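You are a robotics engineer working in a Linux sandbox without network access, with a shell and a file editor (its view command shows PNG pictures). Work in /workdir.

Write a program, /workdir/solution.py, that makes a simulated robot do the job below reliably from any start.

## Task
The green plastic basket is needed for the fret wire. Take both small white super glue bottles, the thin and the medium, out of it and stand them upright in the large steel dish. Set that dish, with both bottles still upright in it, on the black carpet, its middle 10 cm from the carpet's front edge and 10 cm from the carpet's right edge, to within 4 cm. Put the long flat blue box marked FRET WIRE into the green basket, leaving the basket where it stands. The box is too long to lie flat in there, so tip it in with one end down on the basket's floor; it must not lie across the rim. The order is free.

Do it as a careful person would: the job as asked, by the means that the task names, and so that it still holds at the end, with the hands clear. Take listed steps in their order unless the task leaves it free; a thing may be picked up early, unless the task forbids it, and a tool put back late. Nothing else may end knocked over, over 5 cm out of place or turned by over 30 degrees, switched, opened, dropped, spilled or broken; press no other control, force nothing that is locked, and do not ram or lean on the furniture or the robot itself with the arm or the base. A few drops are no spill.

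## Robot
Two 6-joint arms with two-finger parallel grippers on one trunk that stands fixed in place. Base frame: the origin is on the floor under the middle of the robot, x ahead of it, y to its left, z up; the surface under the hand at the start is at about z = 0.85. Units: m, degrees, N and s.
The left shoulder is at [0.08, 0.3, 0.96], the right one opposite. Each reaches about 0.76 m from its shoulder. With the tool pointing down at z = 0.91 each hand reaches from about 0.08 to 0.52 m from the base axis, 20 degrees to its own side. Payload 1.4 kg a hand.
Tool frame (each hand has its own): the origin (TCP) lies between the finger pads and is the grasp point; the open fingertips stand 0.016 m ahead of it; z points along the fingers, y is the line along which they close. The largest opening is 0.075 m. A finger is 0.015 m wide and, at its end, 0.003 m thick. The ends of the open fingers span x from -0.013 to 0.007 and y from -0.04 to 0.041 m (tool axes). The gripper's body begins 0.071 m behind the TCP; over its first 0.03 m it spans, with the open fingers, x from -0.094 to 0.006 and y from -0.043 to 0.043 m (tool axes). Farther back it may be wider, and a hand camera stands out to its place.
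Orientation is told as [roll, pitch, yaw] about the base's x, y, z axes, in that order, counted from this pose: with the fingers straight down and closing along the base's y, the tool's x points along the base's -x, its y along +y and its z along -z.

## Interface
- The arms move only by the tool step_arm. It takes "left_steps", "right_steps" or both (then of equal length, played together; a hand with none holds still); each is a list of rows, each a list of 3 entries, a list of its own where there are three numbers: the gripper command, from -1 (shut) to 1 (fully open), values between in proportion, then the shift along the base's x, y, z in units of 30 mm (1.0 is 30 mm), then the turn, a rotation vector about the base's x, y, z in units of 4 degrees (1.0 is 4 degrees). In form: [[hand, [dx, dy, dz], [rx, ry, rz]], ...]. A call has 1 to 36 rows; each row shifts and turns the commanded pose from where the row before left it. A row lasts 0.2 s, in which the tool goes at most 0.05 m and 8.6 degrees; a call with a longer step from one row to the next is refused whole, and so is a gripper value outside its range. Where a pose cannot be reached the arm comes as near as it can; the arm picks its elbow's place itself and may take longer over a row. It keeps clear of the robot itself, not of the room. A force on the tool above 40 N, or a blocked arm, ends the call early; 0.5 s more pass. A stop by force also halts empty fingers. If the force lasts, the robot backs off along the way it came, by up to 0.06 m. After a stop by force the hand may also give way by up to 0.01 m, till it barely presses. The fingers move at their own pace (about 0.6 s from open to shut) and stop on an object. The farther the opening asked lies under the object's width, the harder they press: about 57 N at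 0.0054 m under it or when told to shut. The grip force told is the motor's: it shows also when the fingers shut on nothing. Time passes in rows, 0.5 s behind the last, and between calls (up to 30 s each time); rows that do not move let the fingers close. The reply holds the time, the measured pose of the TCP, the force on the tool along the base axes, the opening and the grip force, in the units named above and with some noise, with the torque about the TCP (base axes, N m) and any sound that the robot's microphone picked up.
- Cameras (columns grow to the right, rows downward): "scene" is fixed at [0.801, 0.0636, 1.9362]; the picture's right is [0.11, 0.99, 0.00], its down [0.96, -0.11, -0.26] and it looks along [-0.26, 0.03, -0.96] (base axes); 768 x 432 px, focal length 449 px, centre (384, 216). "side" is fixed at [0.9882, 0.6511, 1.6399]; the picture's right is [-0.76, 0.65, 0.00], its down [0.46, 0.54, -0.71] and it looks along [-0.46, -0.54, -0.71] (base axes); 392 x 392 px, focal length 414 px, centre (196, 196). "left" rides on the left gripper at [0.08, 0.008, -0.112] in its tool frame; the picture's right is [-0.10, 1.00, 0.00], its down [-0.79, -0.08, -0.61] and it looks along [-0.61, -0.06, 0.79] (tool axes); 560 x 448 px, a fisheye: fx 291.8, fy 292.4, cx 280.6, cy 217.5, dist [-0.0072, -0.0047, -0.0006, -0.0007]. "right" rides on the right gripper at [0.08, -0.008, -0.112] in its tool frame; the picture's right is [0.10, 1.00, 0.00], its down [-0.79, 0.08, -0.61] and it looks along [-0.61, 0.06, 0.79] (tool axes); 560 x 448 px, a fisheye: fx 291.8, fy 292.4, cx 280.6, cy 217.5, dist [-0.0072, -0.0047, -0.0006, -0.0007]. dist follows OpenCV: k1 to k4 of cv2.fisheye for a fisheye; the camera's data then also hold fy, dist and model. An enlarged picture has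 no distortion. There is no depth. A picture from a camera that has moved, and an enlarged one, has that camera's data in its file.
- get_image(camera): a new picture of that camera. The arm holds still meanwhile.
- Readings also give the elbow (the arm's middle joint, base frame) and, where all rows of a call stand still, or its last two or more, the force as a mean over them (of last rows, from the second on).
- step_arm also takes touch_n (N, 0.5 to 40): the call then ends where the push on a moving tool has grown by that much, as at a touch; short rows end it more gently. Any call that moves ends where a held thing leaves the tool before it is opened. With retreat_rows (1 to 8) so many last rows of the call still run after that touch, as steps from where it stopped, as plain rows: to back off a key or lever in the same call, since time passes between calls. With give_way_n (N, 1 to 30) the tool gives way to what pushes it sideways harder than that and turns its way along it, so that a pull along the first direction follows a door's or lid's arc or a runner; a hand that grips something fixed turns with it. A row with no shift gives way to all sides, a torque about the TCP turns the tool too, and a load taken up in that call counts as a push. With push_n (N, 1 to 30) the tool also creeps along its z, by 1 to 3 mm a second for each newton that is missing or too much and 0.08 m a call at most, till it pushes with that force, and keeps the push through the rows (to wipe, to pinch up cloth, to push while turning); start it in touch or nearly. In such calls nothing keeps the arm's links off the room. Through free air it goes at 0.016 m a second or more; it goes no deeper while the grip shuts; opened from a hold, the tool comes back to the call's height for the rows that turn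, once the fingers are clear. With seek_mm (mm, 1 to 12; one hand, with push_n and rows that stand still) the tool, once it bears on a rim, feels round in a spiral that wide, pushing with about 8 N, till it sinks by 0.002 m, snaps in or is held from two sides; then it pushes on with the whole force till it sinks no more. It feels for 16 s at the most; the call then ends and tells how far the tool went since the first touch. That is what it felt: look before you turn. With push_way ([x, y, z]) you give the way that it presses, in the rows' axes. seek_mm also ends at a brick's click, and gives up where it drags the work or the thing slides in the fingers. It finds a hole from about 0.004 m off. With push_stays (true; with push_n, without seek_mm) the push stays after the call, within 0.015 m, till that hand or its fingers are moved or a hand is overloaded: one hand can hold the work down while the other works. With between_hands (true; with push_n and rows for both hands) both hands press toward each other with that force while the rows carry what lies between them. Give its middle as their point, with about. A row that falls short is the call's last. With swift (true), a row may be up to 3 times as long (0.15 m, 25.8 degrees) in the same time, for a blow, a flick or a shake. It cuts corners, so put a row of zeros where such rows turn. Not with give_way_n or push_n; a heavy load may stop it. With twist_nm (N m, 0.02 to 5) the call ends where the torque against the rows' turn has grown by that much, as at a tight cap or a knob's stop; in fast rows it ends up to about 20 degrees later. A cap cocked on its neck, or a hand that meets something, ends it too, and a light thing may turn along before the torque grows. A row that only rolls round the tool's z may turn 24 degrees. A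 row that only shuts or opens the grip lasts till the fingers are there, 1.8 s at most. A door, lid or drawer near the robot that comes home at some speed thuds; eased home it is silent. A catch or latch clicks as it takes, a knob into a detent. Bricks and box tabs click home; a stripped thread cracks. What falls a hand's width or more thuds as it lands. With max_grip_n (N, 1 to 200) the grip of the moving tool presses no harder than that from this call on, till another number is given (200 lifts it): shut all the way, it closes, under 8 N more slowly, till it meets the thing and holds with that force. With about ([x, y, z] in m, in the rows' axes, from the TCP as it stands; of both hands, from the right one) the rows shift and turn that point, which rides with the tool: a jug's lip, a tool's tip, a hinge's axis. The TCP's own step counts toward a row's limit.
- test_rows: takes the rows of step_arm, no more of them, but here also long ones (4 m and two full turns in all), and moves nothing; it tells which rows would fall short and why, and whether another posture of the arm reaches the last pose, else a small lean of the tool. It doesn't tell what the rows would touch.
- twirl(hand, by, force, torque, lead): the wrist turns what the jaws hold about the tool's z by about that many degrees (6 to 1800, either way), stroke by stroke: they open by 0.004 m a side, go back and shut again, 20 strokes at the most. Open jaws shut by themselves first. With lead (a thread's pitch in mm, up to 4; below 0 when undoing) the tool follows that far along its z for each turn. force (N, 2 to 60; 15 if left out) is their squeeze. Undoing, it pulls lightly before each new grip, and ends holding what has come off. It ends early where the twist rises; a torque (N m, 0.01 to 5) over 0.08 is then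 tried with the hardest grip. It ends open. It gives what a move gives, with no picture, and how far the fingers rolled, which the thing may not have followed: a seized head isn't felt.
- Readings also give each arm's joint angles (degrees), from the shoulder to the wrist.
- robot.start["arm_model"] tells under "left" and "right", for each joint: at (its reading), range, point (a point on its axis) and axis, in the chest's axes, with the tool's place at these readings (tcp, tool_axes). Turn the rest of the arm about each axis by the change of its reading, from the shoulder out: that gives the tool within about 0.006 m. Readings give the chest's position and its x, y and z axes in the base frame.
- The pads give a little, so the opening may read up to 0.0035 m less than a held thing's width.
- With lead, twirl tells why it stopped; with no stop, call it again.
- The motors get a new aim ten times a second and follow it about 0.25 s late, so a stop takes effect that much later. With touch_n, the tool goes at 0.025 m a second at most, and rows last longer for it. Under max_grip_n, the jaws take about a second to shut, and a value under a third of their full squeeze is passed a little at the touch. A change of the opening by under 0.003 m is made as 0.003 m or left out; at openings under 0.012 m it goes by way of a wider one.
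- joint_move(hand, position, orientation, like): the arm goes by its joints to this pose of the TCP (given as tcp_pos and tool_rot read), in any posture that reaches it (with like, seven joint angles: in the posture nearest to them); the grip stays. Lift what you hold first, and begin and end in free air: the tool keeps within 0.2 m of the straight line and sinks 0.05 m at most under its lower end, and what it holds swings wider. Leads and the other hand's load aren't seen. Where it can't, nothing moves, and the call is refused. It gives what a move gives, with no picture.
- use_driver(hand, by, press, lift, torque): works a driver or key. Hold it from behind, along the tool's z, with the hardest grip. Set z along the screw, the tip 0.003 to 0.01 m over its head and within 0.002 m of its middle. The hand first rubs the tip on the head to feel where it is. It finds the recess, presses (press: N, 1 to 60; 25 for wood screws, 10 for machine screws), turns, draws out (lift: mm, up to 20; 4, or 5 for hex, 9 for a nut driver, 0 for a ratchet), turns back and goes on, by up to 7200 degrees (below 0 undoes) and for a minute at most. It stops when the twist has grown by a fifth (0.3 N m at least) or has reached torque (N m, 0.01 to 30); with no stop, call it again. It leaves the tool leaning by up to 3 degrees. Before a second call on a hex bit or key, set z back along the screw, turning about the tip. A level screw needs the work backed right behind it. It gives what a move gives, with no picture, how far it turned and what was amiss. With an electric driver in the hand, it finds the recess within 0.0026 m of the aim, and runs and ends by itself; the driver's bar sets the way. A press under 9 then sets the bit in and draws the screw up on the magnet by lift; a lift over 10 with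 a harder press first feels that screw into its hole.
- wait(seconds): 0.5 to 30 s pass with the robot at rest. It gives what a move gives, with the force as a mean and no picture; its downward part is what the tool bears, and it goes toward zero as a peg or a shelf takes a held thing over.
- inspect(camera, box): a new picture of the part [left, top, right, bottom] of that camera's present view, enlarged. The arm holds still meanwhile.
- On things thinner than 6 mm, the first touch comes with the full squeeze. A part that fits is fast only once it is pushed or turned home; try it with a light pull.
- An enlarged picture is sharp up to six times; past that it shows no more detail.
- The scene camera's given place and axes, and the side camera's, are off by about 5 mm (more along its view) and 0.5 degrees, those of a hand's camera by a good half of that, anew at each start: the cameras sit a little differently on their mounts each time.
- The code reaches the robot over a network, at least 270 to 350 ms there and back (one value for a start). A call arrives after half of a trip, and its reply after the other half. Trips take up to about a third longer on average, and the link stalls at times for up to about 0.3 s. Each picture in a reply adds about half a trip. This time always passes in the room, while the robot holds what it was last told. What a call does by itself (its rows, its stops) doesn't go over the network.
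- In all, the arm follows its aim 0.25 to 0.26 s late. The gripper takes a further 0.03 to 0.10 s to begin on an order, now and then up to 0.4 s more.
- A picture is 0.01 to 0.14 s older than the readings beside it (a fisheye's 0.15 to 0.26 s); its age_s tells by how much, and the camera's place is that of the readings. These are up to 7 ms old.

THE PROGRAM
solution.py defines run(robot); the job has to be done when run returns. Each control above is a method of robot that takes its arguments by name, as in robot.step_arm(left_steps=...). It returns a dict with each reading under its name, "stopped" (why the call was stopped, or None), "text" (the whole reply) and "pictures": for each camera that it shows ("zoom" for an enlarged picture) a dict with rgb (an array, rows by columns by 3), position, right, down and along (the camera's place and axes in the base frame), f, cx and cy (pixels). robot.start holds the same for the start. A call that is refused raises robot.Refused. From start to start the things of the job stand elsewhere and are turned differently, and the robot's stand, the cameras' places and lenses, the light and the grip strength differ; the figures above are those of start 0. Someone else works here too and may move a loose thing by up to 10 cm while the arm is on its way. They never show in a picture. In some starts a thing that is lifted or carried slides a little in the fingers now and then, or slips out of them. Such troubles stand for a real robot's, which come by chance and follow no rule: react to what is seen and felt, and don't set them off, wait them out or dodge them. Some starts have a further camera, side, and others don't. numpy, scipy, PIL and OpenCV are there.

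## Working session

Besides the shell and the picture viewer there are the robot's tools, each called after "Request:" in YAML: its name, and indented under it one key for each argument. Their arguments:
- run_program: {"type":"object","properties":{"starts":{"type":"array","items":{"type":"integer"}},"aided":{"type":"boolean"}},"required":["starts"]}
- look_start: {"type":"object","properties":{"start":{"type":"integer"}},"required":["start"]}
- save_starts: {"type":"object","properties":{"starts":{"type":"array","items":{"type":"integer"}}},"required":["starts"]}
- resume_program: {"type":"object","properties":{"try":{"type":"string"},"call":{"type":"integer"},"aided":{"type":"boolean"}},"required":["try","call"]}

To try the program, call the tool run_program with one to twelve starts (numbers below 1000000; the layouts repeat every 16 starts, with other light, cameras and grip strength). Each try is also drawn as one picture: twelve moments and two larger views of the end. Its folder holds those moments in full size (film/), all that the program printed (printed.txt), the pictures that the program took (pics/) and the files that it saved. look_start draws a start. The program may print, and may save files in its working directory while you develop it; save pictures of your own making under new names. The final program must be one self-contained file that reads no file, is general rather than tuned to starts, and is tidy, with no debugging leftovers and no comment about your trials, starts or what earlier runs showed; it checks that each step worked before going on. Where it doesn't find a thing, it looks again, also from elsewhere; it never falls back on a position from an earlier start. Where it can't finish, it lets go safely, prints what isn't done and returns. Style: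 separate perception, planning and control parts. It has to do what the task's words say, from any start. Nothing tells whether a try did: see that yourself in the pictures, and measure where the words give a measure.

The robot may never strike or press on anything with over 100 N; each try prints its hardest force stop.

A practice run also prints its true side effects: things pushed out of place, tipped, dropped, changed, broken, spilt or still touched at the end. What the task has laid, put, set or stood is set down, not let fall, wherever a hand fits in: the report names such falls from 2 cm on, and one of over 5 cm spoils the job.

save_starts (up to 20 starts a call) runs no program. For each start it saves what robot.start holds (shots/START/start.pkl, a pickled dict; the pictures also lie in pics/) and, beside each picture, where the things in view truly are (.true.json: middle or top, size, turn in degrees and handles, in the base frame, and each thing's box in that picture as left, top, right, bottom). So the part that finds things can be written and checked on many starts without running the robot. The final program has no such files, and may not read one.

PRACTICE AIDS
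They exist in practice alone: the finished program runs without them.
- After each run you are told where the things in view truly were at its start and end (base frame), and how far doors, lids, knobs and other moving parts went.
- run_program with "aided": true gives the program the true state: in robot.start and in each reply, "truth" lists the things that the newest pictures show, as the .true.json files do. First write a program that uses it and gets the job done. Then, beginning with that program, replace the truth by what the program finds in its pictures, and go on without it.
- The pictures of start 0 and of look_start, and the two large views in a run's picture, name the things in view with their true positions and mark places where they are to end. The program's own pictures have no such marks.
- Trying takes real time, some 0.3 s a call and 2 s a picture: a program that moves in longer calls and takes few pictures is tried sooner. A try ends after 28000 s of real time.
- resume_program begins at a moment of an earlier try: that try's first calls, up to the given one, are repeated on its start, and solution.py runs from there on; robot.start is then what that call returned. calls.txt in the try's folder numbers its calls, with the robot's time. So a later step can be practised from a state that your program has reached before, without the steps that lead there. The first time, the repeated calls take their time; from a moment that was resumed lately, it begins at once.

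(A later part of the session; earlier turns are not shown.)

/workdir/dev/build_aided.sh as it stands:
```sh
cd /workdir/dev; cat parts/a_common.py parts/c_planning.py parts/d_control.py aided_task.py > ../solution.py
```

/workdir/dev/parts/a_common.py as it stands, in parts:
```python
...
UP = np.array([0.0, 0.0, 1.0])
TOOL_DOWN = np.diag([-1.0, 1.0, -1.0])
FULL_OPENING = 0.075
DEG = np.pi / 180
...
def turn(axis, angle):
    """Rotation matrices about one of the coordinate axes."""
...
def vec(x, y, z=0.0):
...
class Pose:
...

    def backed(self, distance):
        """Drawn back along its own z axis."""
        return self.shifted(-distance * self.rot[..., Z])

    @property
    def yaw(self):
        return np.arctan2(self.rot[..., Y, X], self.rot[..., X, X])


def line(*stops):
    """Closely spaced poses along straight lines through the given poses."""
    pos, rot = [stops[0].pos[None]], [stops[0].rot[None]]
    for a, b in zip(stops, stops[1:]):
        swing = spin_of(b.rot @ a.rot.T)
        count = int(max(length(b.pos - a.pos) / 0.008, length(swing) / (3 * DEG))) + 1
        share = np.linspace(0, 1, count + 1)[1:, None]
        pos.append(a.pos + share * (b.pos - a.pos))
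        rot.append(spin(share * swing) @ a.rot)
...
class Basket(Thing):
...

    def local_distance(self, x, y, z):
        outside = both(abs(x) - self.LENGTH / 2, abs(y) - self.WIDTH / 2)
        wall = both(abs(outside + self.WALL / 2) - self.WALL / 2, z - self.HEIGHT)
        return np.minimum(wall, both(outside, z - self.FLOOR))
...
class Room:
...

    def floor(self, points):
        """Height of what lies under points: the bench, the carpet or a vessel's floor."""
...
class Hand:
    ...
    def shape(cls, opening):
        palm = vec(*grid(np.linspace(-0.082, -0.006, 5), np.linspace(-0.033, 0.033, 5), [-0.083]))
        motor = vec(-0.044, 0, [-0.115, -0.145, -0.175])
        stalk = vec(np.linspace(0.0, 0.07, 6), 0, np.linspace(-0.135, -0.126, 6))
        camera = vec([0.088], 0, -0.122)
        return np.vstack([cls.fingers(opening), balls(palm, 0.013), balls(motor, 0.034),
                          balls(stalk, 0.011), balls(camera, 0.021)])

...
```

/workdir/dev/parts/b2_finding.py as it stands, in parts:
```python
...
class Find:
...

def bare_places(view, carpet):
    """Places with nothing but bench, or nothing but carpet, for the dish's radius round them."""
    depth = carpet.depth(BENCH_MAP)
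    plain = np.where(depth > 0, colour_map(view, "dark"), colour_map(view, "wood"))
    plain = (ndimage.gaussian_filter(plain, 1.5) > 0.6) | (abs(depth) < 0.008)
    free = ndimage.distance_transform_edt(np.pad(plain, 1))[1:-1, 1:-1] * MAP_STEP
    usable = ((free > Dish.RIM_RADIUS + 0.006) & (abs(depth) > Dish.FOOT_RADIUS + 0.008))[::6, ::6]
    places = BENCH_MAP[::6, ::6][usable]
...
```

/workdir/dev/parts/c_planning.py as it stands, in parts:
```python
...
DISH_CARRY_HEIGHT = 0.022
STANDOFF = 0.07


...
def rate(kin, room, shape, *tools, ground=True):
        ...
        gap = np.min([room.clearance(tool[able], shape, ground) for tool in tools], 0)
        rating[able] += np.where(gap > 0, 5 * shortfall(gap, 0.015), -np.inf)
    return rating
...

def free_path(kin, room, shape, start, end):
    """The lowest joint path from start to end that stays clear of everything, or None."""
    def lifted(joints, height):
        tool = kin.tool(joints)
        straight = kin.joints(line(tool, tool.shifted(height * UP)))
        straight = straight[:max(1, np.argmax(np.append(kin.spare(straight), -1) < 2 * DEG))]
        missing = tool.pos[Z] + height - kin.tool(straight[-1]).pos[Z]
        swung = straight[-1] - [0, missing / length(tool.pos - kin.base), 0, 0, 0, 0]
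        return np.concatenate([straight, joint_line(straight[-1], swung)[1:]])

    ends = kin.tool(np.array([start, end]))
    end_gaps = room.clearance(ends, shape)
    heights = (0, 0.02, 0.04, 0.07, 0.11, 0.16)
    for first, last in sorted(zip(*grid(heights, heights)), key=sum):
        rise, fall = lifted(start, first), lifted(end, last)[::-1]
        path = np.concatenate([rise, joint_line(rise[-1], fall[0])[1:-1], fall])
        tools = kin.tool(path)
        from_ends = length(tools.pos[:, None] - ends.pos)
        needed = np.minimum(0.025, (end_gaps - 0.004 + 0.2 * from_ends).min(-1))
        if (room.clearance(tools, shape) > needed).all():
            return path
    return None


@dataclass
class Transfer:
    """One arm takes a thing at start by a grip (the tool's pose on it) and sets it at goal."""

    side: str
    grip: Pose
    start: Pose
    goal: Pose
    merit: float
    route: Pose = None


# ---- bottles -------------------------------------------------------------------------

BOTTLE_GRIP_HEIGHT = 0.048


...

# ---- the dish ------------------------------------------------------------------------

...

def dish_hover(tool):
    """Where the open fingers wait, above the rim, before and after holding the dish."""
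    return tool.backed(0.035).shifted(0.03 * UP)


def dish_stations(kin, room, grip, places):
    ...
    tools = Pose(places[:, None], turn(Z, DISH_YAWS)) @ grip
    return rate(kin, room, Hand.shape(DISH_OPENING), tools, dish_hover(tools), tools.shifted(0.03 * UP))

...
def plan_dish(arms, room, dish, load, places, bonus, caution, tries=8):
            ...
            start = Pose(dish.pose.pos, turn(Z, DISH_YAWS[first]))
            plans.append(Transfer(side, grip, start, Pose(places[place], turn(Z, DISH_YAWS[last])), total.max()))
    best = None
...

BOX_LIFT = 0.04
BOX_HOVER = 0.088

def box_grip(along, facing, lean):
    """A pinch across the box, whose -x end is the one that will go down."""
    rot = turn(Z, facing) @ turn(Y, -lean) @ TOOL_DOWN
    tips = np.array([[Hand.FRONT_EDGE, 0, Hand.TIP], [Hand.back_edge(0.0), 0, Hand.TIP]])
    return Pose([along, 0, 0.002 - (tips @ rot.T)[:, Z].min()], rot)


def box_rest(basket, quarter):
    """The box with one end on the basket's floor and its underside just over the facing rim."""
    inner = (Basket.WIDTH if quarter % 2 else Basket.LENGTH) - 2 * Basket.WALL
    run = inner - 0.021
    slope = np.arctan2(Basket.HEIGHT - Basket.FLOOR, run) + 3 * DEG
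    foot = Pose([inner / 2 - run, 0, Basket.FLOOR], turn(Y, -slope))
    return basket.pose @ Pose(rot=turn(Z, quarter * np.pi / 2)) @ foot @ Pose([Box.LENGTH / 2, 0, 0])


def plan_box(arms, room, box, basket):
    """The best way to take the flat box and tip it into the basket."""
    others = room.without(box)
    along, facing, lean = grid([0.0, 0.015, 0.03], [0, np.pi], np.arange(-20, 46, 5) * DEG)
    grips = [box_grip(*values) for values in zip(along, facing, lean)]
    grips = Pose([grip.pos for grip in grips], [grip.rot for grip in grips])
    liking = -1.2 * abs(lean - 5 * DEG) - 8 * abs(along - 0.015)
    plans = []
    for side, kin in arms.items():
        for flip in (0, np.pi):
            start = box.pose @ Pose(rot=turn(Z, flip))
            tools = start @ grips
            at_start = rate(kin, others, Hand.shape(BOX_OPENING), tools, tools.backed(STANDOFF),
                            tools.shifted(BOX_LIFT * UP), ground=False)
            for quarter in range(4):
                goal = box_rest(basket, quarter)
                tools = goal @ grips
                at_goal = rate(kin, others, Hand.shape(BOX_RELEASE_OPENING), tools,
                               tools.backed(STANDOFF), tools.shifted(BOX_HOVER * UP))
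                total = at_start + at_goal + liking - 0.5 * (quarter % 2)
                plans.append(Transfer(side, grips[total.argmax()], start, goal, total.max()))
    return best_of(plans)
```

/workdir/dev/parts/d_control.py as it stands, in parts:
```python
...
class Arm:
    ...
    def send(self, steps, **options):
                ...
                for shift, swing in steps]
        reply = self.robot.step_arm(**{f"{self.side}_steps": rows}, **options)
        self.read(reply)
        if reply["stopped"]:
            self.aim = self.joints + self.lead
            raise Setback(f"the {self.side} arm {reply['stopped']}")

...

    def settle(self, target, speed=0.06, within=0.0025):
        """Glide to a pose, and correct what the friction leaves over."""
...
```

View /workdir/pics/v.png

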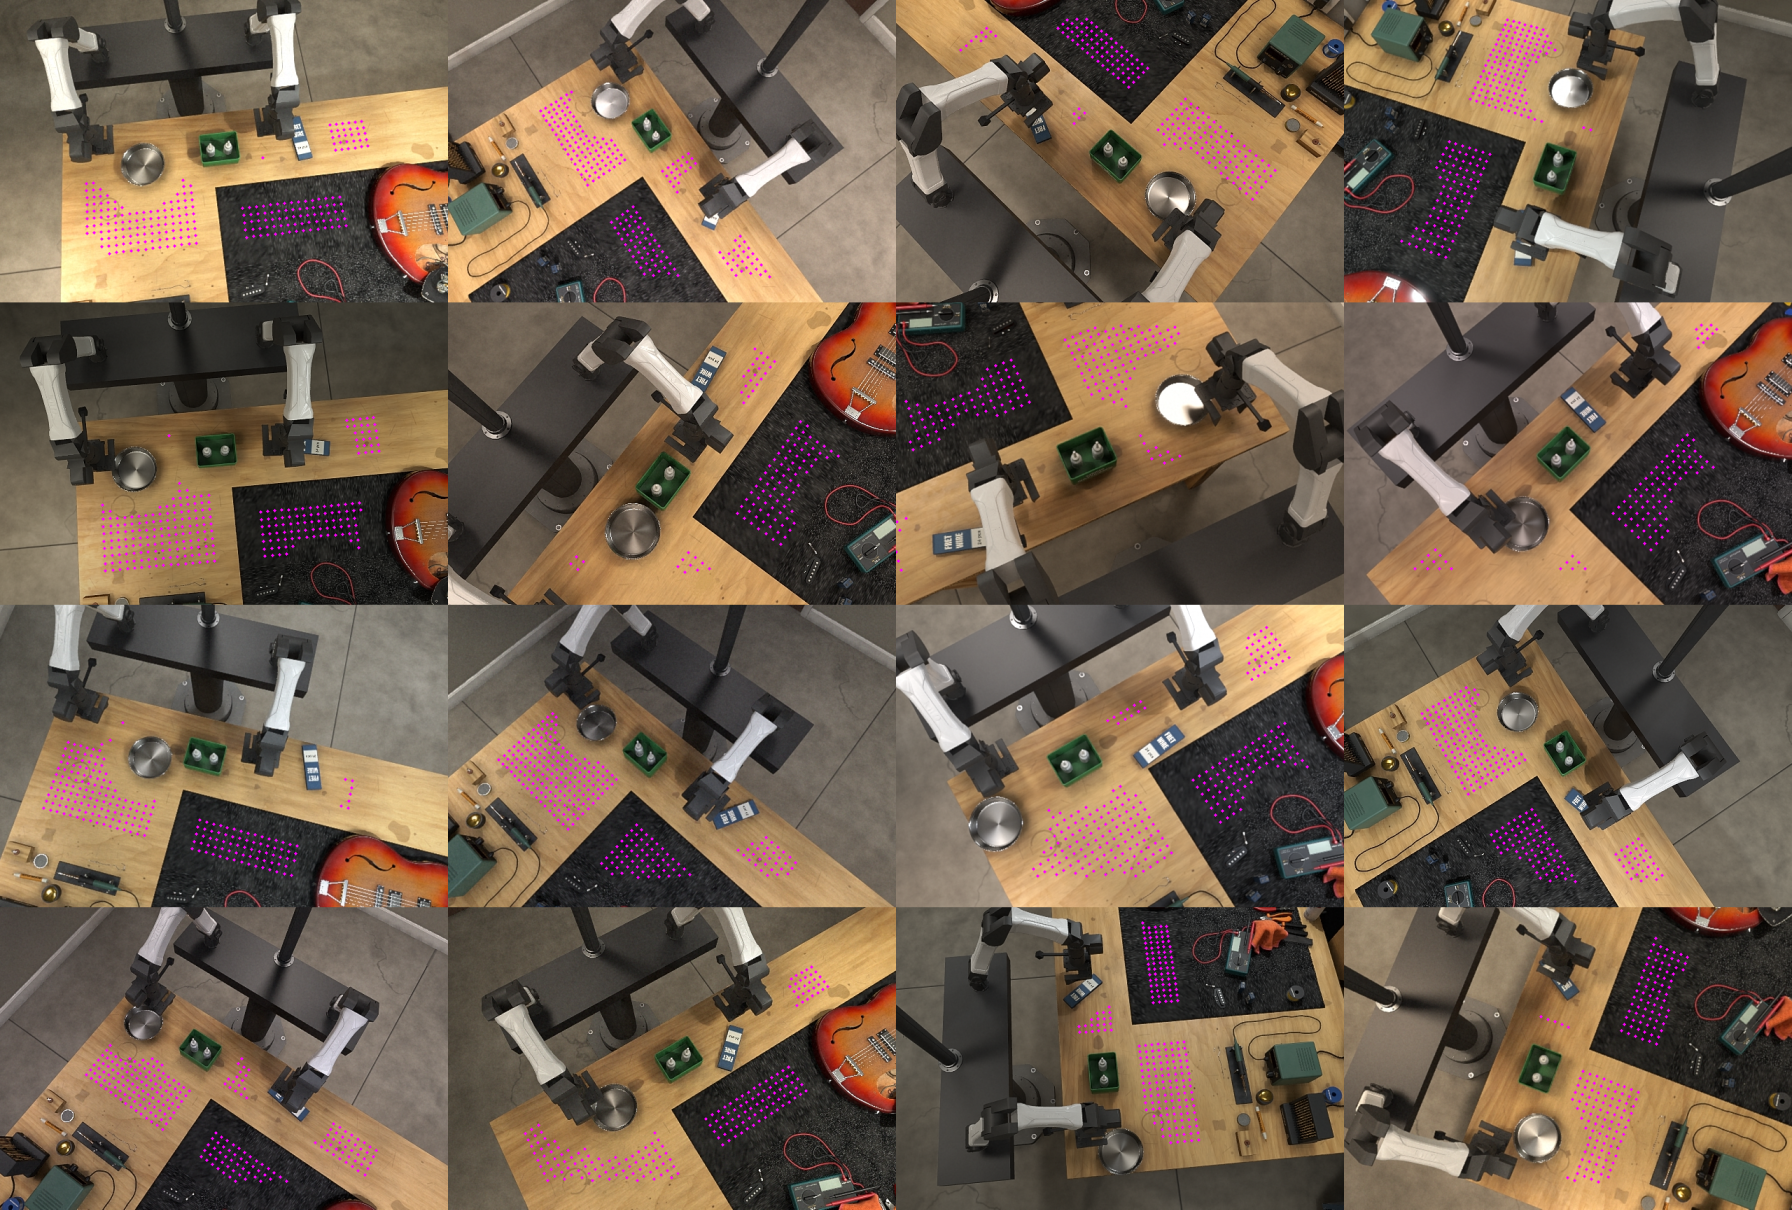

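```bash
cd /workdir/dev && python3 - <<'E'
p='parts/b2_finding.py'; s=open(p).read()
s=s.replace('''def bare_places(view, carpet):
    """Places with nothing but bench, or nothing but carpet, for the dish's radius round them."""
    depth = carpet.depth(BENCH_MAP)
    plain = np.where(depth > 0, colour_map(view, "dark"), colour_map(view, "wood"))
    plain = (ndimage.gaussian_filter(plain, 1.5) > 0.6) | (abs(depth) < 0.008)
''','''def bare_places(view, carpet, dish):
    """Places where there is room for the dish, wholly on the bench or wholly on the carpet."""
    depth = carpet.depth(BENCH_MAP)
    plain = np.where(depth > 0, colour_map(view, "dark"), colour_map(view, "wood"))
    plain = (ndimage.gaussian_filter(plain, 1.5) > 0.6) | (abs(depth) < 0.008)
    plain |= length(BENCH_MAP[..., :2] - dish.xy) < Dish.RIM_RADIUS + 0.018
''').replace("free > Dish.RIM_RADIUS + 0.006","free > Dish.RIM_RADIUS + 0.014")
open(p,'w').write(s)

a=open('parts/a_common.py').read()
a=a.replace('''        motor = vec(-0.044, 0, [-0.115, -0.145, -0.175])
        stalk = vec(np.linspace(0.0, 0.07, 6), 0, np.linspace(-0.135, -0.126, 6))
        camera = vec([0.088], 0, -0.122)
        return np.vstack([cls.fingers(opening), balls(palm, 0.013), balls(motor, 0.034),
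                          balls(stalk, 0.011), balls(camera, 0.021)])''','''        wrist = vec(-0.044, 0, [-0.115, -0.145, -0.175, -0.21])
        stalk = vec(np.linspace(0.0, 0.07, 6), 0, np.linspace(-0.135, -0.126, 6))
        camera = vec([0.088], 0, -0.122)
        return np.vstack([cls.fingers(opening), balls(palm, 0.014), balls(wrist, 0.04),
                          balls(stalk, 0.016), balls(camera, 0.029)])''')
a=a.replace('''    def backed(self, distance):
        """Drawn back along its own z axis."""
        return self.shifted(-distance * self.rot[..., Z])
''','''    def backed(self, distance):
        """Drawn back along its own z axis."""
        return self.shifted(-distance * self.rot[..., Z])

    def raised(self, distance):
        """Moved as nearly upward as it can without leaving its own x-z plane."""
        way = UP - self.rot[..., Y] * self.rot[..., Z, Y, None]
        return self.shifted(distance * way / (length(way)[..., None] + 1e-9))
''')
a=a.replace('''    def local_distance(self, x, y, z):
        outside = both(abs(x) - self.LENGTH / 2, abs(y) - self.WIDTH / 2)
        return both(outside, abs(z''','''    @property
    def flat(self):
        return self.pose.rot[Z, Z] > np.cos(4 * DEG)

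    def tipped_into(self, basket):
        """Whether one end is down on the basket's floor."""
        ends = self.pose.place(vec([-self.LENGTH / 2, self.LENGTH / 2], 0))
        foot = ends[ends[:, Z].argmin()]
        return not self.flat and basket.encloses(foot) and foot[Z] < basket.pose.pos[Z] + 0.02

    def local_distance(self, x, y, z):
        outside = both(abs(x) - self.LENGTH / 2, abs(y) - self.WIDTH / 2)
        return both(outside, abs(z''')
open('parts/a_common.py','w').write(a)

c=open('parts/c_planning.py').read()
c=c.replace('''    @property
    def parked(self):''','''    def lift(self, joints, height):
        """A path that lifts the tool straight up as far as it reaches, and then by the shoulder."""
        tool = self.tool(joints)
        straight = self.joints(line(tool, tool.shifted(height * UP)))
        straight = straight[:max(1, np.argmax(np.append(self.spare(straight), -1) < DEG))]
        missing = tool.pos[Z] + height - self.tool(straight[-1]).pos[Z]
        swung = straight[-1] - [0, missing / length(tool.pos - self.base), 0, 0, 0, 0]
        return np.concatenate([straight, joint_line(straight[-1], swung)[1:]])

    @property
    def parked(self):''')
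i=c.index('def free_path('); j=c.index('# ---- the dish ---')
c=c[:i]+'''def free_path(kin, room, shape, start, end):
    """The lowest joint path from start to end that stays well clear of everything, or None."""
    ends = kin.tool(np.array([start, end]))
    end_gaps = room.clearance(ends, shape)
    heights = (0, 0.02, 0.04, 0.07, 0.11, 0.16)
    for ample, leeway in ((0.025, 0.003), (0.015, 0.006), (0.008, 0.012)):
        for first, last in sorted(zip(*grid(heights, heights)), key=sum):
            rise, fall = kin.lift(start, first), kin.lift(end, last)[::-1]
            path = np.concatenate([rise, joint_line(rise[-1], fall[0])[1:-1], fall])
            tools = kin.tool(path)
            from_ends = length((tools.pos[:, None] - ends.pos)[..., :2])
            needed = np.minimum(ample, (end_gaps - leeway + 0.2 * from_ends).min(-1))
            if (room.clearance(tools, shape) > needed).all():
                return path
    return None


@dataclass
class Transfer:
    """One arm takes a thing at start by a grip (the tool's pose on it) and sets it at goal."""

    side: str
    grip: Pose
    opening: float
    start: Pose
    goal: Pose
    merit: float
    route: Pose = None


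def best_of(plans):
    return max((plan for plan in plans if plan and np.isfinite(plan.merit)), key=lambda plan: plan.merit, default=None)


def lift_height(room, thing):
    """How far a thing has to rise to clear the walls round it."""
    foot = thing.pose.place(thing.BALLS[:, :3])[:, Z].min() - 0.003
    walls = [vessel.pose.pos[Z] + vessel.HEIGHT for vessel in room.vessels
             if vessel.encloses(thing.pose.place(thing.BALLS[:, :3])).any()]
    return max(walls + [foot + 0.02]) + 0.016 - foot


# ---- bottles -------------------------------------------------------------------------

SPOT_ANGLES = np.arange(0, 360, 20) * DEG
SPOTS = vec(0.029 * np.cos(SPOT_ANGLES), 0.029 * np.sin(SPOT_ANGLES), Dish.FLOOR)


def bottle_grip(height, heading, pitch):
    return Pose(height * UP, turn(Z, heading) @ turn(Y, -pitch) @ TOOL_DOWN)


def bottle_approach(tool):
    """Where the hand looks on its way to a bottle: well above the nozzle, then beside it."""
    return tool.backed(0.04).raised(0.07), tool.raised(0.04)


def bottle_descent(tool):
    """Where a held bottle waits above its place: well above the dish's rim, then just above it."""
    return tool.backed(0.03).shifted(0.055 * UP), tool.shifted(0.045 * UP)


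def bottle_grips(arms, room, bottle):
    """For each arm and each way of holding a bottle, the best heading; as transfers without a goal."""
    if bottle.upright:
        holds = grid([0.048], [0.0], [BOTTLE_OPENING], np.arange(20, 56, 5) * DEG)
    else:
        holds = grid([0.036, 0.05], [0.0, 0.006], [BOTTLE_OPENING, 0.037], np.arange(-100, 101, 10) * DEG)
    others, alone = room.without(bottle), Room(room.carpet, [Bottle(Pose())])
    plans = []
    for height, back, opening, pitch in zip(*holds):
        grips, shape = bottle_grip(height, np.arange(0, 360, 5) * DEG, pitch).backed(back), Hand.shape(opening)
        if alone.clearance(grips[0], shape, ground=False) < 0.003:
            continue
        tools = bottle.pose @ grips
        poses = tools, tools.raised(0.02), *bottle_approach(tools), tools.shifted(lift_height(room, bottle) * UP)
        liking = (-0.8 * abs(abs(pitch) - 30 * DEG) - 40 * back - 100 * (BOTTLE_OPENING - opening)
                  - 5 * bottle.upright * max(pitch - 45 * DEG, 0))
        for side, kin in arms.items():
            rating = rate(kin, others, shape, *poses) + liking
            plans.append(Transfer(side, grips[rating.argmax()], opening, bottle.pose, None, rating.max()))
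    return sorted((plan for plan in plans if np.isfinite(plan.merit)), key=lambda plan: -plan.merit)


def filling_merits(arms, room, bottles, places):
    """How well the bottles can be taken, in the given order, and stood in a dish at each place."""
    spots = Pose(places[:, None] + Dish.FLOOR * UP, turn(Z, np.arange(0, 360, 20) * DEG))
    total = np.zeros(len(places))
    for bottle in bottles:
        best = np.full(len(places), -np.inf)
        for plan in bottle_grips(arms, room, bottle):
            tools = spots @ plan.grip
            best = np.maximum(best, plan.merit + reach_merit(arms[plan.side].reach(tools, *bottle_descent(tools)).max(-1)))
        total += best
        room = room.without(bottle)
    return total


def filling_merit(arms, room, bottles, places):
    """The same for the better order."""
    return np.max([filling_merits(arms, room, order, places) for order in permutations(bottles)], 0)


def bottle_goals(kin, room, dish, grip, opening):
    """Poses for standing a bottle in the dish, by spot (rows) and heading, and their merits."""
    goals = Pose((dish.pose.pos + SPOTS)[:, None], turn(Z, np.arange(0, 360, 15) * DEG))
    tools = goals @ grip
    rating = rate(kin, room, Hand.shape(opening), tools, *bottle_descent(tools), bottle_approach(tools)[0])
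    gap = room.without(dish).clearance(goals[:, 0], Bottle.BALLS, ground=False)
    return goals, rating + np.where(gap > 0.006, 3 * shortfall(gap, 0.03), -np.inf)[:, None]


def spot_merits(arms, room, dish, second_to_come):
    """How well a bottle on each spot leaves room for the hand that carries the dish, and for the second bottle."""
    merits = np.zeros(len(SPOTS))
    carry = plan_dish_to_goal(arms, room.without(*room.all(Bottle)), dish, [])
    if carry:
        tool, shape = carry.start @ carry.grip, Hand.shape(DISH_OPENING)
        for index, spot in enumerate(SPOTS):
            standing = Room(room.carpet, [Bottle(Pose(dish.pose.pos + spot))])
            merits[index] = 2 * shortfall(standing.clearance(line(tool, *dish_approach(tool)[::-1]), shape, False).min(), 0.028)
    if not second_to_come:
        return merits
    usual, ahead = bottle_grip(0.048, 0.0, 35 * DEG), []
    for spot in SPOTS:
        later = room.without(*room.all(Bottle)).plus(Bottle(Pose(dish.pose.pos + spot)))
        ahead.append(max((bottle_goals(kin, later, dish, usual, BOTTLE_OPENING)[1].max(-1) + merits).max()
                         for kin in arms.values()))
    return merits + np.maximum(ahead, -10)


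def with_bottle_goal(arms, room, plan, dish, spots):
    """The transfer with the best goal in the dish for its grip."""
    goals, rating = bottle_goals(arms[plan.side], room, dish, plan.grip, plan.opening)
    rating += spots[:, None]
    return replace(plan, goal=goals[np.unravel_index(rating.argmax(), rating.shape)], merit=plan.merit + rating.max())


def plan_bottle(arms, room, bottle, dish, spots):
    """The best way to stand a bottle in the dish."""
    best = None
    for plan in bottle_grips(arms, room, bottle):
        if best is None or plan.merit + spots.max() > best.merit:
            best = best_of([best, with_bottle_goal(arms, room.without(bottle), plan, dish, spots)])
    return best


'''+c[j:]
c=c.replace('''def dish_hover(tool):
    """Where the open fingers wait, above the rim, before and after holding the dish."""
    return tool.backed(0.035).shifted(0.03 * UP)
''','''def dish_approach(tool):
    """Where the hand looks on its way to the dish's wall: well above the rim, then just above it."""
    return tool.backed(0.065).shifted(0.03 * UP), tool.backed(0.03).shifted(0.018 * UP)
''')
c=c.replace("tools, dish_hover(tools), tools.shifted(0.03 * UP))","tools, *dish_approach(tools), tools.shifted(0.03 * UP))")
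c=c.replace("plans.append(Transfer(side, grip, start, Pose(places[place], turn(Z, DISH_YAWS[last])), total.max()))","goal = Pose(places[place], turn(Z, DISH_YAWS[last]))\n            plans.append(Transfer(side, grip, DISH_OPENING, start, goal, total.max()))")
c=c.replace("np.where(gap > 0, 5 * shortfall(gap, 0.015), -np.inf)","np.where(gap > -0.002, 5 * shortfall(gap, 0.015), -np.inf)")
i=c.index('BOX_LIFT = 0.04')
c=c[:i]+'''def box_grip(along, facing, lean):
    """A pinch across the box, whose -x end is the one that will go down."""
    rot = turn(Z, facing) @ turn(Y, -lean) @ TOOL_DOWN
    tips = np.array([[Hand.FRONT_EDGE, 0, Hand.TIP], [Hand.back_edge(0.0), 0, Hand.TIP]])
    return Pose(vec(along, 0, 0.002 - (rot[..., Z, :] @ tips.T).min(-1)), rot)


def box_approach(tool):
    return tool.backed(0.085), tool.backed(0.04)


def box_descent(tool):
    return (tool.shifted(0.088 * UP),)


def box_rest(basket, quarter):
    """The box with one end on the basket's floor and its underside just over the facing rim."""
    inner = (Basket.WIDTH if quarter % 2 else Basket.LENGTH) - 2 * Basket.WALL
    run = inner - 0.021
    slope = np.arctan2(Basket.HEIGHT - Basket.FLOOR, run) + 3 * DEG
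    foot = Pose([inner / 2 - run, 0, Basket.FLOOR], turn(Y, -slope))
    return basket.pose @ Pose(rot=turn(Z, quarter * np.pi / 2)) @ foot @ Pose([Box.LENGTH / 2, 0, 0])


def box_goals(kin, room, basket, grips):
    """Each way for the box to rest in the basket, with the merit of putting it so by each grip."""
    for quarter in range(4):
        goal = box_rest(basket, quarter)
        tools = goal @ grips
        rating = rate(kin, room, Hand.shape(BOX_RELEASE_OPENING), tools, *box_approach(tools), *box_descent(tools))
        yield goal, rating - 0.5 * (quarter % 2)


def plan_box(arms, room, box, basket):
    """The best way to take the box and tip it into the basket."""
    others = room.without(box)
    along, facing, lean = grid(np.arange(-0.015, 0.061, 0.015), [0, np.pi], np.arange(-40, 51, 5) * DEG)
    grips = box_grip(along, facing, lean)
    liking = -1.2 * abs(lean - 5 * DEG) - 8 * abs(along - 0.015) - 60 * np.maximum(abs(along - 0.015) - 0.015, 0)
    plans = []
    for side, kin in arms.items():
        goals = list(box_goals(kin, others, basket, grips))
        for flip, opening in zip(*grid([0, np.pi], [BOX_OPENING, BOX_RELEASE_OPENING])):
            start = box.pose @ Pose(rot=turn(Z, flip))
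            tools = start @ grips
            at_start = rate(kin, others, Hand.shape(opening), tools, *box_approach(tools),
                            tools.shifted(lift_height(room, box) * UP), ground=False) - 100 * (BOX_OPENING - opening)
            for goal, at_goal in goals:
                total = at_start + at_goal + liking
                plans.append(Transfer(side, grips[total.argmax()], opening, start, goal, total.max()))
    return best_of(plans)


'''
c=c.replace("STANDOFF = 0.07\n","")
open('parts/c_planning.py','w').write(c)

d=open('parts/d_control.py').read()
d=d.replace('''        reply = self.robot.step_arm(**{f"{self.side}_steps": rows}, **options)
        self.read(reply)
        if reply["stopped"]:
            self.aim = self.joints + self.lead
''','''        reply = self.robot.step_arm(**{f"{self.side}_steps": rows}, **options)
        self.read(reply)
        if reply["stopped"]:
            self.aim, self.lead = self.joints, np.zeros(6)
''') if False else d
i=d.index('    def settle(')
d=d[:i]+'''    def carry(self, tools, speed):
        """Run through poses piece by piece, so that the sag under a load is made up for on the way."""
        for first in range(0, len(tools.pos) - 1, 6):
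            self.trace(tools[first:first + 7], speed)

    def settle(self, target, speed=0.06):
        """Glide to a pose, and correct what the friction leaves over."""
        for _ in range(4):
            self.glide(target, speed=speed)
            miss = length(self.tool.pos - target.pos)
            if miss < 0.0025:
                break
            if miss > 0.025:
                raise Setback(f"the {self.side} arm is held back")

    def travel(self, room, end, load=None, speed=0.12):
        """Go through free air to the joint angles end; load gives the balls of what is held."""
        shape = Hand.shape(max(self.width, self.opening))
        if load is not None:
            shape = np.vstack([shape, load])
        path = free_path(self.kin, room, shape, self.joints, end)
        if path is None:
            raise Setback(f"the {self.side} arm finds no clear way")
        self.follow(path, speed)

    def lift(self, height, speed=0.07):
        self.follow(self.kin.lift(self.joints, height), speed)

    def open(self, opening):
        self.opening = opening
        self.send([(np.zeros(3), np.zeros(3))])

    def shut(self, force):
        self.opening = 0.0
        self.send([(np.zeros(3), np.zeros(3))] * 2, max_grip_n=force)

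    def lower_onto(self, target, deepest=0.03):
        """Lower the tool to target and on, until something bears it."""
        self.settle(target.shifted(0.014 * UP), speed=0.04)
        wanted = self.joints
        for depth in np.arange(-0.006, deepest, 0.004):
            below = target.shifted(-depth * UP)
            path = joint_line(wanted, self.joints_for(below))
            self.follow(path, speed=0.02, pressing=True)
            wanted = path[-1]
            if self.tool.pos[Z] - below.pos[Z] > 0.007:
                print('   borne at %.4f' % (self.tool.pos[Z] - target.pos[Z]))
                self.follow(joint_line(wanted, self.joints + 0.3 * (wanted - self.joints)), 0.02, pressing=True)
                return
        raise Setback(f"the {self.side} hand feels no ground")


'''
open('parts/d_control.py','w').write(d)
E
cat > parts/e_task.py <<'E'
# ======================================================================================
# The job: look, choose the next step, carry it out, and look again
# ======================================================================================

GOAL_TOLERANCE = 0.032
MOST_STEPS = 16
GRIP_FORCES = {Bottle: 15, Dish: 40, Box: 25}
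GRIP_WIDTHS = {Bottle: (0.022, 0.032), Dish: (0.002, 0.012), Box: (0.044, 0.055)}


class Job:
    def __init__(self, robot):
        self.eyes = Eyes(robot)
        self.arms = {side: Arm(robot, side) for side in ("left", "right")}
        self.kins = {side: arm.kin for side, arm in self.arms.items()}
        self.room = Room(Carpet(Pose(vec(2.0, 2.0))), [])
        self.carpet = None
        self.bare = np.zeros((0, 3))
        self.stagings = 0

    # ---- looking ---------------------------------------------------------------------

    def park(self):
        for arm in self.arms.values():
            if abs(arm.joints - arm.kin.parked).max() > 5 * DEG:
                arm.travel(self.room, arm.kin.parked, speed=0.16)

    def viewpoints(self):
        """The cameras in the order in which they are tried; a hand's is first held over the bench."""
        yield from (camera for camera in ("scene", "side", "scene") if camera in self.eyes.balances)
        for side, arm in self.arms.items():
            arm.travel(self.room, arm.joints_for(Pose([0.34, arm.kin.base[Y] / 2, 1.1], turn(Y, -10 * DEG) @ TOOL_DOWN)))
            yield side
            self.park()

    def survey(self):
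        """With the arms out of the way, find everything anew."""
        self.park()
        room = Room(self.carpet, [])
        for camera in self.viewpoints():
            overview = self.eyes.overview(camera)
            if self.carpet is None:
                found = find_carpet(overview)
                if found.quality < LIKELY:
                    continue
                self.carpet = room.carpet = found.thing
            room = self.eyes.search(camera, overview, room)
            if camera == "scene" and room.one(Dish):
                self.bare = bare_places(overview, room.carpet, room.one(Dish))
            if len(room.things) == 5:
                break
        if self.carpet is not None:
            self.room = room

    def align(self, arm, target, allowed, load=None):
        """Correct the hand's error by its camera's view of target; tell whether that is where it was."""
        view = self.eyes.hand_view(arm.side, arm.reading, arm.width, load)
        things = self.room.group(target)
        error, qualities = measure_hand(view, arm.reading, arm.error, things, self.room.vessels)
        change = length(error.shift - arm.error.shift)
        print('   align', target.NAME, (error.shift * 1000).round(1), np.degrees(error.twist).round(1), 'change %.1f' % (change * 1000), np.round(qualities, 2))
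        if qualities[0] < 0.5 or change > allowed:
            return False
        arm.error = error
        return True

    # ---- taking and setting down -----------------------------------------------------

    def take(self, thing, plan, approach):
        """Go to a thing, looking twice on the way, and grip it."""
        arm, tool = self.arms[plan.side], plan.start @ plan.grip
        far, near = approach(tool)
        arm.open(plan.opening)
        arm.travel(self.room, arm.joints_for(far))
        for pose, allowed in ((far, 0.035), (near, 0.012)):
            arm.settle(pose) if pose is near else None
            if not self.align(arm, thing, allowed):
                raise Setback(f"the {thing.NAME} is no longer where it was seen")
        arm.settle(near)
        if isinstance(thing, Box) and thing.flat:
            arm.lower_onto(tool)
        else:
            arm.settle(tool, 0.04)
        arm.shut(GRIP_FORCES[type(thing)])
        print('   width', arm.width)
        least, most = GRIP_WIDTHS[type(thing)]
        if not least < arm.width < most:
            raise Setback(f"the fingers missed the {thing.NAME}")
        self.room = self.room.without(thing)
        return arm

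    def bring(self, arm, kind, plan, vessel_kind, descent, replan):
        """Carry a held thing to above its goal in a vessel, following the vessel if it is moved."""
        load = in_hand(kind, plan.grip)
        for _ in range(3):
            first, *rest = descent(plan.goal @ plan.grip)
            arm.travel(self.room, arm.joints_for(first), load, speed=0.1)
            if self.align(arm, self.room.one(vessel_kind), 0.03, load):
                arm.settle(first)
                if rest:
                    arm.glide(*rest, speed=0.05)
                return plan
            break
        raise Setback(f"the {vessel_kind.NAME} is no longer where it was seen")

    def move_bottle(self, bottle, plan):
        height = lift_height(self.room, bottle)
        arm = self.take(bottle, plan, bottle_approach)
        arm.lift(height)
        plan = self.bring(arm, Bottle, plan, Dish, bottle_descent, None)
        arm.lower_onto(plan.goal @ plan.grip)
        arm.open(plan.opening)
        self.room = self.room.plus(Bottle(plan.goal))
        arm.glide(*bottle_approach(arm.tool)[::-1], speed=0.06)

    def move_dish(self, dish, plan):
        load = [bottle for bottle in self.room.all(Bottle) if dish.encloses(bottle.pose.pos)]
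        arm = self.take(dish, plan, dish_approach)
        self.room = self.room.without(*load)
        tools = plan.route @ plan.grip
        arm.settle(tools[0], 0.025)
        arm.carry(tools, 0.05)
        arm.lower_onto(plan.goal @ plan.grip)
        arm.open(0.015)
        arm.open(plan.opening)
        moved = plan.goal @ plan.start.inverse()
        self.room = self.room.plus(Dish(plan.goal), *(Bottle(moved @ bottle.pose) for bottle in load))
        arm.glide(*dish_approach(arm.tool)[::-1], speed=0.04)

    def move_box(self, box, plan):
        height = lift_height(self.room, box)
        arm = self.take(box, plan, box_approach)
        arm.lift(height, 0.06)
        plan = self.bring(arm, Box, plan, Basket, box_descent, None)
        arm.lower_onto(plan.goal @ plan.grip)
        arm.open(BOX_RELEASE_OPENING)
        self.room = self.room.plus(Box(plan.goal))
        arm.glide(box_approach(arm.tool)[0], speed=0.06)

    def withdraw(self):
        """After a setback, let go and draw the working hand back."""
        for arm in self.arms.values():
            if abs(arm.joints - arm.kin.parked).max() > 5 * DEG:
                if arm.opening == 0 and arm.width > 0.002:
                    arm.open(min(arm.width + 0.015, FULL_OPENING))
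                arm.lift(0.07, 0.05)

    # ---- choosing --------------------------------------------------------------------

    def undone(self):
        """What the last survey shows is still to be done."""
        room = self.room
        basket, dish, box = room.one(Basket), room.one(Dish), room.one(Box)
        checks = {
            "both bottles upright in the dish": dish and sum(b.stands_in(dish) for b in room.all(Bottle)) == 2,
            "the dish at its place on the carpet": dish and length(dish.xy - room.carpet.goal[:2]) < GOAL_TOLERANCE,
            "the box tipped into the basket": box and basket and box.tipped_into(basket),
        }
        return [name for name, done in checks.items() if not done]

    def choose(self):
        """The next step as a method, its thing and its plan, or None."""
        room, arms = self.room, self.kins
        basket, dish, box, bottles = room.one(Basket), room.one(Dish), room.one(Box), room.all(Bottle)
        if dish:
            load = [bottle for bottle in bottles if bottle.stands_in(dish)]
            waiting = [bottle for bottle in bottles if bottle not in load]
            if waiting or length(dish.xy - room.carpet.goal[:2]) > GOAL_TOLERANCE:
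                final = plan_dish_to_goal(arms, room.without(*waiting), dish, load)
                direct = final.merit + filling_merit(arms, room, waiting, dish.pose.pos[None])[0] if final else -np.inf
                print('   direct merit %.2f' % direct)
                if self.stagings < 3 and (not np.isfinite(direct) or direct < -1.5 and not load and not self.stagings):
                    staging = plan_dish_staging(arms, room, dish, bottles, self.bare)
                    if staging and staging.merit - 0.3 > direct:
                        return self.stage_dish, dish, staging
                if waiting:
                    spots = spot_merits(arms, room, dish, len(waiting) > 1)
                    order = max(permutations(waiting), key=lambda order: filling_merits(arms, room, order, dish.pose.pos[None])[0])
                    for bottle in order:
                        plan = plan_bottle(arms, room, bottle, dish, spots)
                        if plan:
                            return self.move_bottle, bottle, plan
                elif final:
                    return self.move_dish, dish, final
        if box and basket and not box.tipped_into(basket) and not any(basket.encloses(b.pose.pos) for b in bottles):
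            plan = plan_box(arms, room, box, basket)
            if plan:
                return self.move_box, box, plan
        return None

    def stage_dish(self, dish, plan):
        self.move_dish(dish, plan)
        self.stagings += 1

    def work(self):
        for arm in self.arms.values():
            arm.lift(0.12, 0.11)
        self.survey()
        for _ in range(MOST_STEPS):
            step = self.choose() if self.undone() else None
            if step is None:
                break
            method, thing, plan = step
            try:
                method(thing, plan)
            except Setback as setback:
                print(f"Trying again: {setback}.")
                self.withdraw()
            self.survey()


def run(robot):
    job = Job(robot)
    try:
        job.work()
    except (Setback, robot.Refused) as setback:
        print(f"Giving up: {setback}.")
    undone = job.undone()
    print("Not done: " + "; ".join(undone) + "." if undone else "The job is done.")
E
python3 - <<'E'
a=open('/workdir/dev/parts/a_common.py').read()
a=a.replace('''    def floor(self, points):''','''    def group(self, thing):
        """The vessel that a thing is, or is in, and all that is in it; else the thing alone."""
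        for vessel in self.vessels:
            if vessel is thing or vessel.encloses(thing.pose.pos):
                return [vessel] + [other for other in self.all(Bottle, Box) if vessel.encloses(other.pose.pos)]
        return [thing]

    def floor(self, points):''')
open('/workdir/dev/parts/a_common.py','w').write(a)
E
cat > wrap.py <<'E'


# ---------------- dev wrapper ----------------
import pickle, time
np.set_printoptions(precision=3, suppress=True, linewidth=200)
LOG = []
HOOK = {}
def _brief(truth):
    return ' | '.join(f"{t['name'][:5]} {t['centre']} y{t['yaw']:.0f} t{t['tilt']}" for t in truth if 'centre' in t and any(n in t['name'] for n in ('glue bottle', 'steel', 'battery', 'fret')))
class Spy:
    def __init__(s, robot): s.r = robot; s.start = robot.start; s.Refused = robot.Refused; s.tag = ''; s.n = 0; s.aided = 'truth' in robot.start
    def step_arm(s, **k): s.n += 1; return s.r.step_arm(**k)
    def keep(s, reply, name, **k):
        p = dict(reply['pictures'][name]); p['rgb'] = cv2.imencode('.png', p['rgb'])[1]
        LOG.append(dict(tag=s.tag, camera=name, pic=p, truth=reply.get('truth'), call=s.n, **k)); return reply
    def get_image(s, camera): s.n += 1; return s.keep(s.r.get_image(camera=camera), camera)
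    def inspect(s, camera, box): s.n += 1; return s.keep(s.r.inspect(camera=camera, box=box), 'zoom')
    def truth(s, tag):
        if s.aided: s.tag = tag; print('   TRUE', tag, _brief(s.get_image('scene')['truth']))
def _wrap(cls, name, before=None, after=None):
    f = getattr(cls, name)
    def g(self, *a, **k):
        if before: before(self, *a, **k)
        r = f(self, *a, **k)
        if after: after(self, r, *a, **k)
        return r
    setattr(cls, name, g)
def _told(job, r):
    print('SURVEY call', SPY.n, ' '.join('%s%s%s' % (t.NAME[:3], t.xy, '' if t.pose.rot[2, 2] > .999 else 't%.0f' % np.degrees(np.arccos(t.pose.rot[2, 2]))) for t in job.room.things), 'goal', job.room.carpet.goal[:2])
    for e in LOG[::-1]:
        if e['camera'] == 'scene':
            if e['truth']: print('   TRUE', _brief(e['truth']))
            break
def _plan(job, step):
    if not step: return
    m, thing, plan = step; a = plan.start @ plan.grip; b = plan.goal @ plan.grip; k = job.kins[plan.side]
    print('PLAN', m.__name__, plan.side, 'merit %.2f' % plan.merit, 'open', plan.opening, 'tilt %.0f' % np.degrees(np.arccos(-a.rot[2, 2])), np.degrees(k.joints(a)).round(), '->', plan.goal.pos, np.degrees(k.joints(b)).round(), '' if plan.route is None else 'top %.3f' % plan.route.pos[:, 2].max(), 'cpu %.0f' % time.process_time())
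def _aligned(job, r, arm, target, *a, **k):
    LOG[-1].update(tag='align ' + target.NAME, reading=(np.array(arm.reading.pos), np.array(arm.reading.rot)), width=arm.width, side=arm.side, ok=r,
                   error=(arm.error.shift, arm.error.twist), things=[(type(t).__name__, np.array(t.pose.pos), np.array(t.pose.rot)) for t in job.room.things])
_wrap(Job, 'survey', lambda j: setattr(SPY, 'tag', 'survey'), _told)
_wrap(Job, 'choose', None, _plan)
_wrap(Job, 'align', None, _aligned)
_wrap(Arm, 'lower_onto', lambda a, *x, **k: a.opening == 0 and SPY.truth('above'), lambda a, *x, **k: a.opening == 0 and SPY.truth('down'))
_wrap(Job, 'withdraw', lambda j: SPY.truth('setback'))
_run = run
def run(robot):
    global SPY
    SPY = Spy(robot)
    try: _run(SPY)
    finally: pickle.dump(LOG, open('log.pkl', 'wb'))
E
cat > build.sh <<'E'
cd /workdir/dev
cat parts/a_common.py parts/b_perception.py parts/b2_finding.py > ../solution.py
printf '\n\n' >> ../solution.py
cat parts/c_planning.py parts/d_control.py parts/e_task.py >> ../solution.py
[ "$1" = final ] || cat wrap.py $2 >> ../solution.py
python3 -m py_compile ../solution.py && wc -l ../solution.py
E
sh build.sh
cat > t5.py <<'E'
import sys,json,pickle,time; sys.path.insert(0,'..')
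import solution; from solution import *
from lab import from_truth as ft
for n in map(int,sys.argv[1:]):
    st=pickle.load(open(f'../shots/{n}/start.pkl','rb')); T=ft(json.load(open(f'../shots/{n}/pics/000_scene.true.json'))['things'])
    class Rb: start=st
    j=Job(Rb); t0=time.time(); cv=lambda t:globals()[type(t).__name__](Pose(t.pose.pos,t.pose.rot))
    j.room=Room(cv(T['carpet']),[cv(t) for t in [T['basket'],T['dish'],T['box'],*T['bottles']]]); c=j.room.carpet
    p=vec(*grid(np.arange(0.3,0.75,0.025),np.arange(-0.45,0.45,0.025))); p[:,2]=c.ground(p); k=c.pose.pos
    j.bare=p[(abs(c.depth(p))>0.072)&(p[:,0]>k[0]-0.26+0.075)&(p[:,1]>k[1]-0.52+0.075)]
    print('== start',n)
    while j.undone():
        s=j.choose()
        if not s: print('STUCK'); break
        m,th,plan=s; mv=plan.goal@plan.start.inverse(); moved=j.room.group(th) if isinstance(th,Dish) else [th]
        j.stagings+=m==j.stage_dish
        j.room=j.room.without(*moved).plus(*[type(t)(plan.goal if t is th else mv@t.pose) for t in moved])
E
(python3 t5.py 0 1 2 3 4 5 6 7 > /tmp/a.txt 2>&1 & python3 t5.py 8 9 10 11 12 13 14 15 > /tmp/b.txt 2>&1; wait); cat /tmp/a.txt /tmp/b.txt | grep -v direct | sed 's/\[[^]]*\] ->/->/; s/\] \[[^]]*\]/]/; s/PLAN //; s/open [0-9.]* //' | paste -sd' ' | sed 's/== /\n/g; s/move_//g; s/merit //g' | cut -c1-420
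```

```text
1756 ../solution.py

start 0 stage_dish right -4.43 tilt 25 -> [ 0.45  -0.075  0.85 ] top 0.872 cpu 25 bottle left -1.63 tilt 30 -> [ 0.445 -0.046  0.864]  cpu 29 bottle left -0.72 tilt 45 -> [ 0.445 -0.104  0.864]  cpu 32 dish left -1.99 tilt 40 -> [0.725 0.181 0.856] top 0.885 cpu 34 box left -0.61 tilt 20 -> [0.502 0.086 0.901]  cpu 34 
start 1 stage_dish right -5.51 tilt 25 -> [ 0.475 -0.225  0.85 ] top 0.872 cpu 60 bottle right -1.62 tilt 30 -> [ 0.48  -0.196  0.864]  cpu 63 bottle right -0.37 tilt 35 -> [ 0.47  -0.254  0.864]  cpu 65 dish left -3.26 tilt 44 -> [0.73  0.18  0.856] top 0.938 cpu 66 box left -0.67 tilt 25 -> [ 0.502 -0.062  0.901]  cpu 66 
start 2 bottle right -1.75 tilt 30 -> [ 0.55  -0.212  0.864]  cpu 88 bottle right -0.52 tilt 40 -> [ 0.492 -0.212  0.864]  cpu 89 dish left -3.25 tilt 48 -> [0.73  0.13  0.856] top 0.938 cpu 90 box left -0.63 tilt 20 -> [ 0.502 -0.035  0.901]  cpu 90 
start 3 stage_dish right -2.22 tilt 25 -> [ 0.4   -0.075  0.85 ] top 0.872 cpu 105 bottle left -0.63 tilt 25 -> [ 0.405 -0.046  0.864]  cpu 110 bottle left -0.11 tilt 35 -> [ 0.395 -0.104  0.864]  cpu 114 dish left -1.09 tilt 28 -> [0.675 0.131 0.856] top 0.878 cpu 116 box left -0.68 tilt 20 -> [0.452 0.073 0.901]  cpu 116 
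start 4 stage_dish right -2.12 tilt 25 -> [ 0.425 -0.1    0.85 ] top 0.872 cpu 133 bottle left -0.72 tilt 30 -> [ 0.42  -0.071  0.864]  cpu 137 bottle left -0.58 tilt 40 -> [ 0.411 -0.125  0.864]  cpu 141 dish left -0.99 tilt 25 -> [0.68  0.23  0.856] top 0.878 cpu 142 box left -0.53 tilt 15 -> [0.452 0.063 0.901]  cpu 142 
start 5 bottle left -0.86 tilt 25 -> [0.463 0.027 0.864]  cpu 185 bottle left -0.22 tilt 40 -> [ 0.473 -0.031  0.864]  cpu 188 dish left -0.82 tilt 25 -> [0.68  0.23  0.856] top 0.878 cpu 190 box left -0.58 tilt 5 -> [0.452 0.132 0.901]  cpu 190 
start 6 stage_dish right -2.07 tilt 25 -> [ 0.425 -0.1    0.85 ] top 0.872 cpu 219 bottle left -0.74 tilt 30 -> [ 0.42  -0.071  0.864]  cpu 224 bottle left -0.58 tilt 40 -> [ 0.411 -0.125  0.864]  cpu 228 dish left -0.93 tilt 25 -> [0.68  0.18  0.856] top 0.878 cpu 229 box left -0.34 tilt 5 -> [0.452 0.066 0.901]  cpu 229 
start 7 bottle right -0.63 tilt 30 -> [ 0.516 -0.214  0.864]  cpu 245 bottle right -0.06 tilt 30 -> [ 0.506 -0.272  0.864]  cpu 247 dish right -1.31 tilt 44 -> [ 0.68  -0.02   0.856] top 0.878 cpu 248 box left -0.42 tilt 10 -> [ 0.452 -0.043  0.901]  cpu 248 
start 8 stage_dish left -4.05 tilt 25 -> [0.55  0.375 0.85 ] top 0.887 cpu 41 bottle left -1.71 tilt 30 -> [0.565 0.35  0.864]  cpu 42 bottle left -0.30 tilt 30 -> [0.536 0.4   0.864]  cpu 43 dish left -1.28 tilt 44 -> [0.73  0.18  0.856] top 0.878 cpu 44 box left -0.72 tilt 10 -> [0.532 0.13  0.911]  cpu 44 
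start 9 bottle right -0.80 tilt 30 -> [ 0.504 -0.176  0.864]  cpu 76 bottle right -0.18 tilt 40 -> [ 0.45  -0.196  0.864]  cpu 78 dish left -1.24 tilt 32 -> [0.68  0.18  0.856] top 0.878 cpu 79 box left -0.33 tilt 5 -> [0.452 0.014 0.901]  cpu 79 
start 10 stage_dish right -2.37 tilt 25 -> [0.4  0.1  0.85] top 0.872 cpu 102 bottle right -0.65 tilt 25 -> [0.395 0.071 0.864]  cpu 106 bottle right -0.49 tilt 45 -> [0.386 0.125 0.864]  cpu 109 dish left -0.92 tilt 25 -> [0.68  0.18  0.856] top 0.885 cpu 111 box left -1.02 tilt 35 -> [ 0.452 -0.118  0.901]  cpu 111 
start 11 stage_dish right -2.13 tilt 25 -> [ 0.425 -0.1    0.85 ] top 0.872 cpu 129 bottle left -0.68 tilt 30 -> [ 0.42  -0.071  0.864]  cpu 133 bottle left -0.58 tilt 40 -> [ 0.411 -0.125  0.864]  cpu 137 dish left -0.94 tilt 25 -> [0.68  0.18  0.856] top 0.878 cpu 139 box left -0.62 tilt 20 -> [0.452 0.047 0.901]  cpu 139 
start 12 stage_dish right -4.64 tilt 25 -> [0.45  0.125 0.85 ] top 0.872 cpu 160 bottle right -2.09 tilt 35 -> [0.455 0.096 0.864]  cpu 163 bottle right -0.47 tilt 45 -> [0.436 0.15  0.864]  cpu 165 dish left -1.31 tilt 44 -> [0.73  0.18  0.856] top 0.878 cpu 165 box left -0.81 tilt 30 -> [ 0.502 -0.075  0.901]  cpu 165 
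start 13 stage_dish left -6.59 tilt 53 -> [0.45  0.375 0.85 ] top 0.872 cpu 177 bottle left -1.63 tilt 30 -> [0.436 0.4   0.864]  cpu 179 bottle left -0.31 tilt 45 -> [0.465 0.35  0.864]  cpu 180 dish left -3.08 tilt 53 -> [0.721 0.034 0.856] top 0.878 cpu 180 box left -0.67 tilt 25 -> [0.502 0.01  0.901]  cpu 180 
start 14 stage_dish right -3.92 tilt 25 -> [0.45  0.075 0.85 ] top 0.872 cpu 204 bottle right -1.63 tilt 30 -> [0.455 0.046 0.864]  cpu 207 bottle right -0.32 tilt 40 -> [0.436 0.1   0.864]  cpu 209 dish left -1.33 tilt 44 -> [0.73  0.18  0.856] top 0.878 cpu 210 box left -0.94 tilt 20 -> [ 0.532 -0.107  0.911]  cpu 210 
start 15 stage_dish right -5.52 tilt 25 -> [ 0.475 -0.225  0.85 ] top 0.872 cpu 232 bottle right -1.63 tilt 30 -> [ 0.502 -0.215  0.864]  cpu 235 bottle right -0.34 tilt 40 -> [ 0.448 -0.235  0.864]  cpu 236 dish left -3.26 tilt 48 -> [0.73  0.18  0.856] top 0.938 cpu 237 box left -0.67 tilt 25 -> [ 0.502 -0.061  0.901]  cpu 237
```

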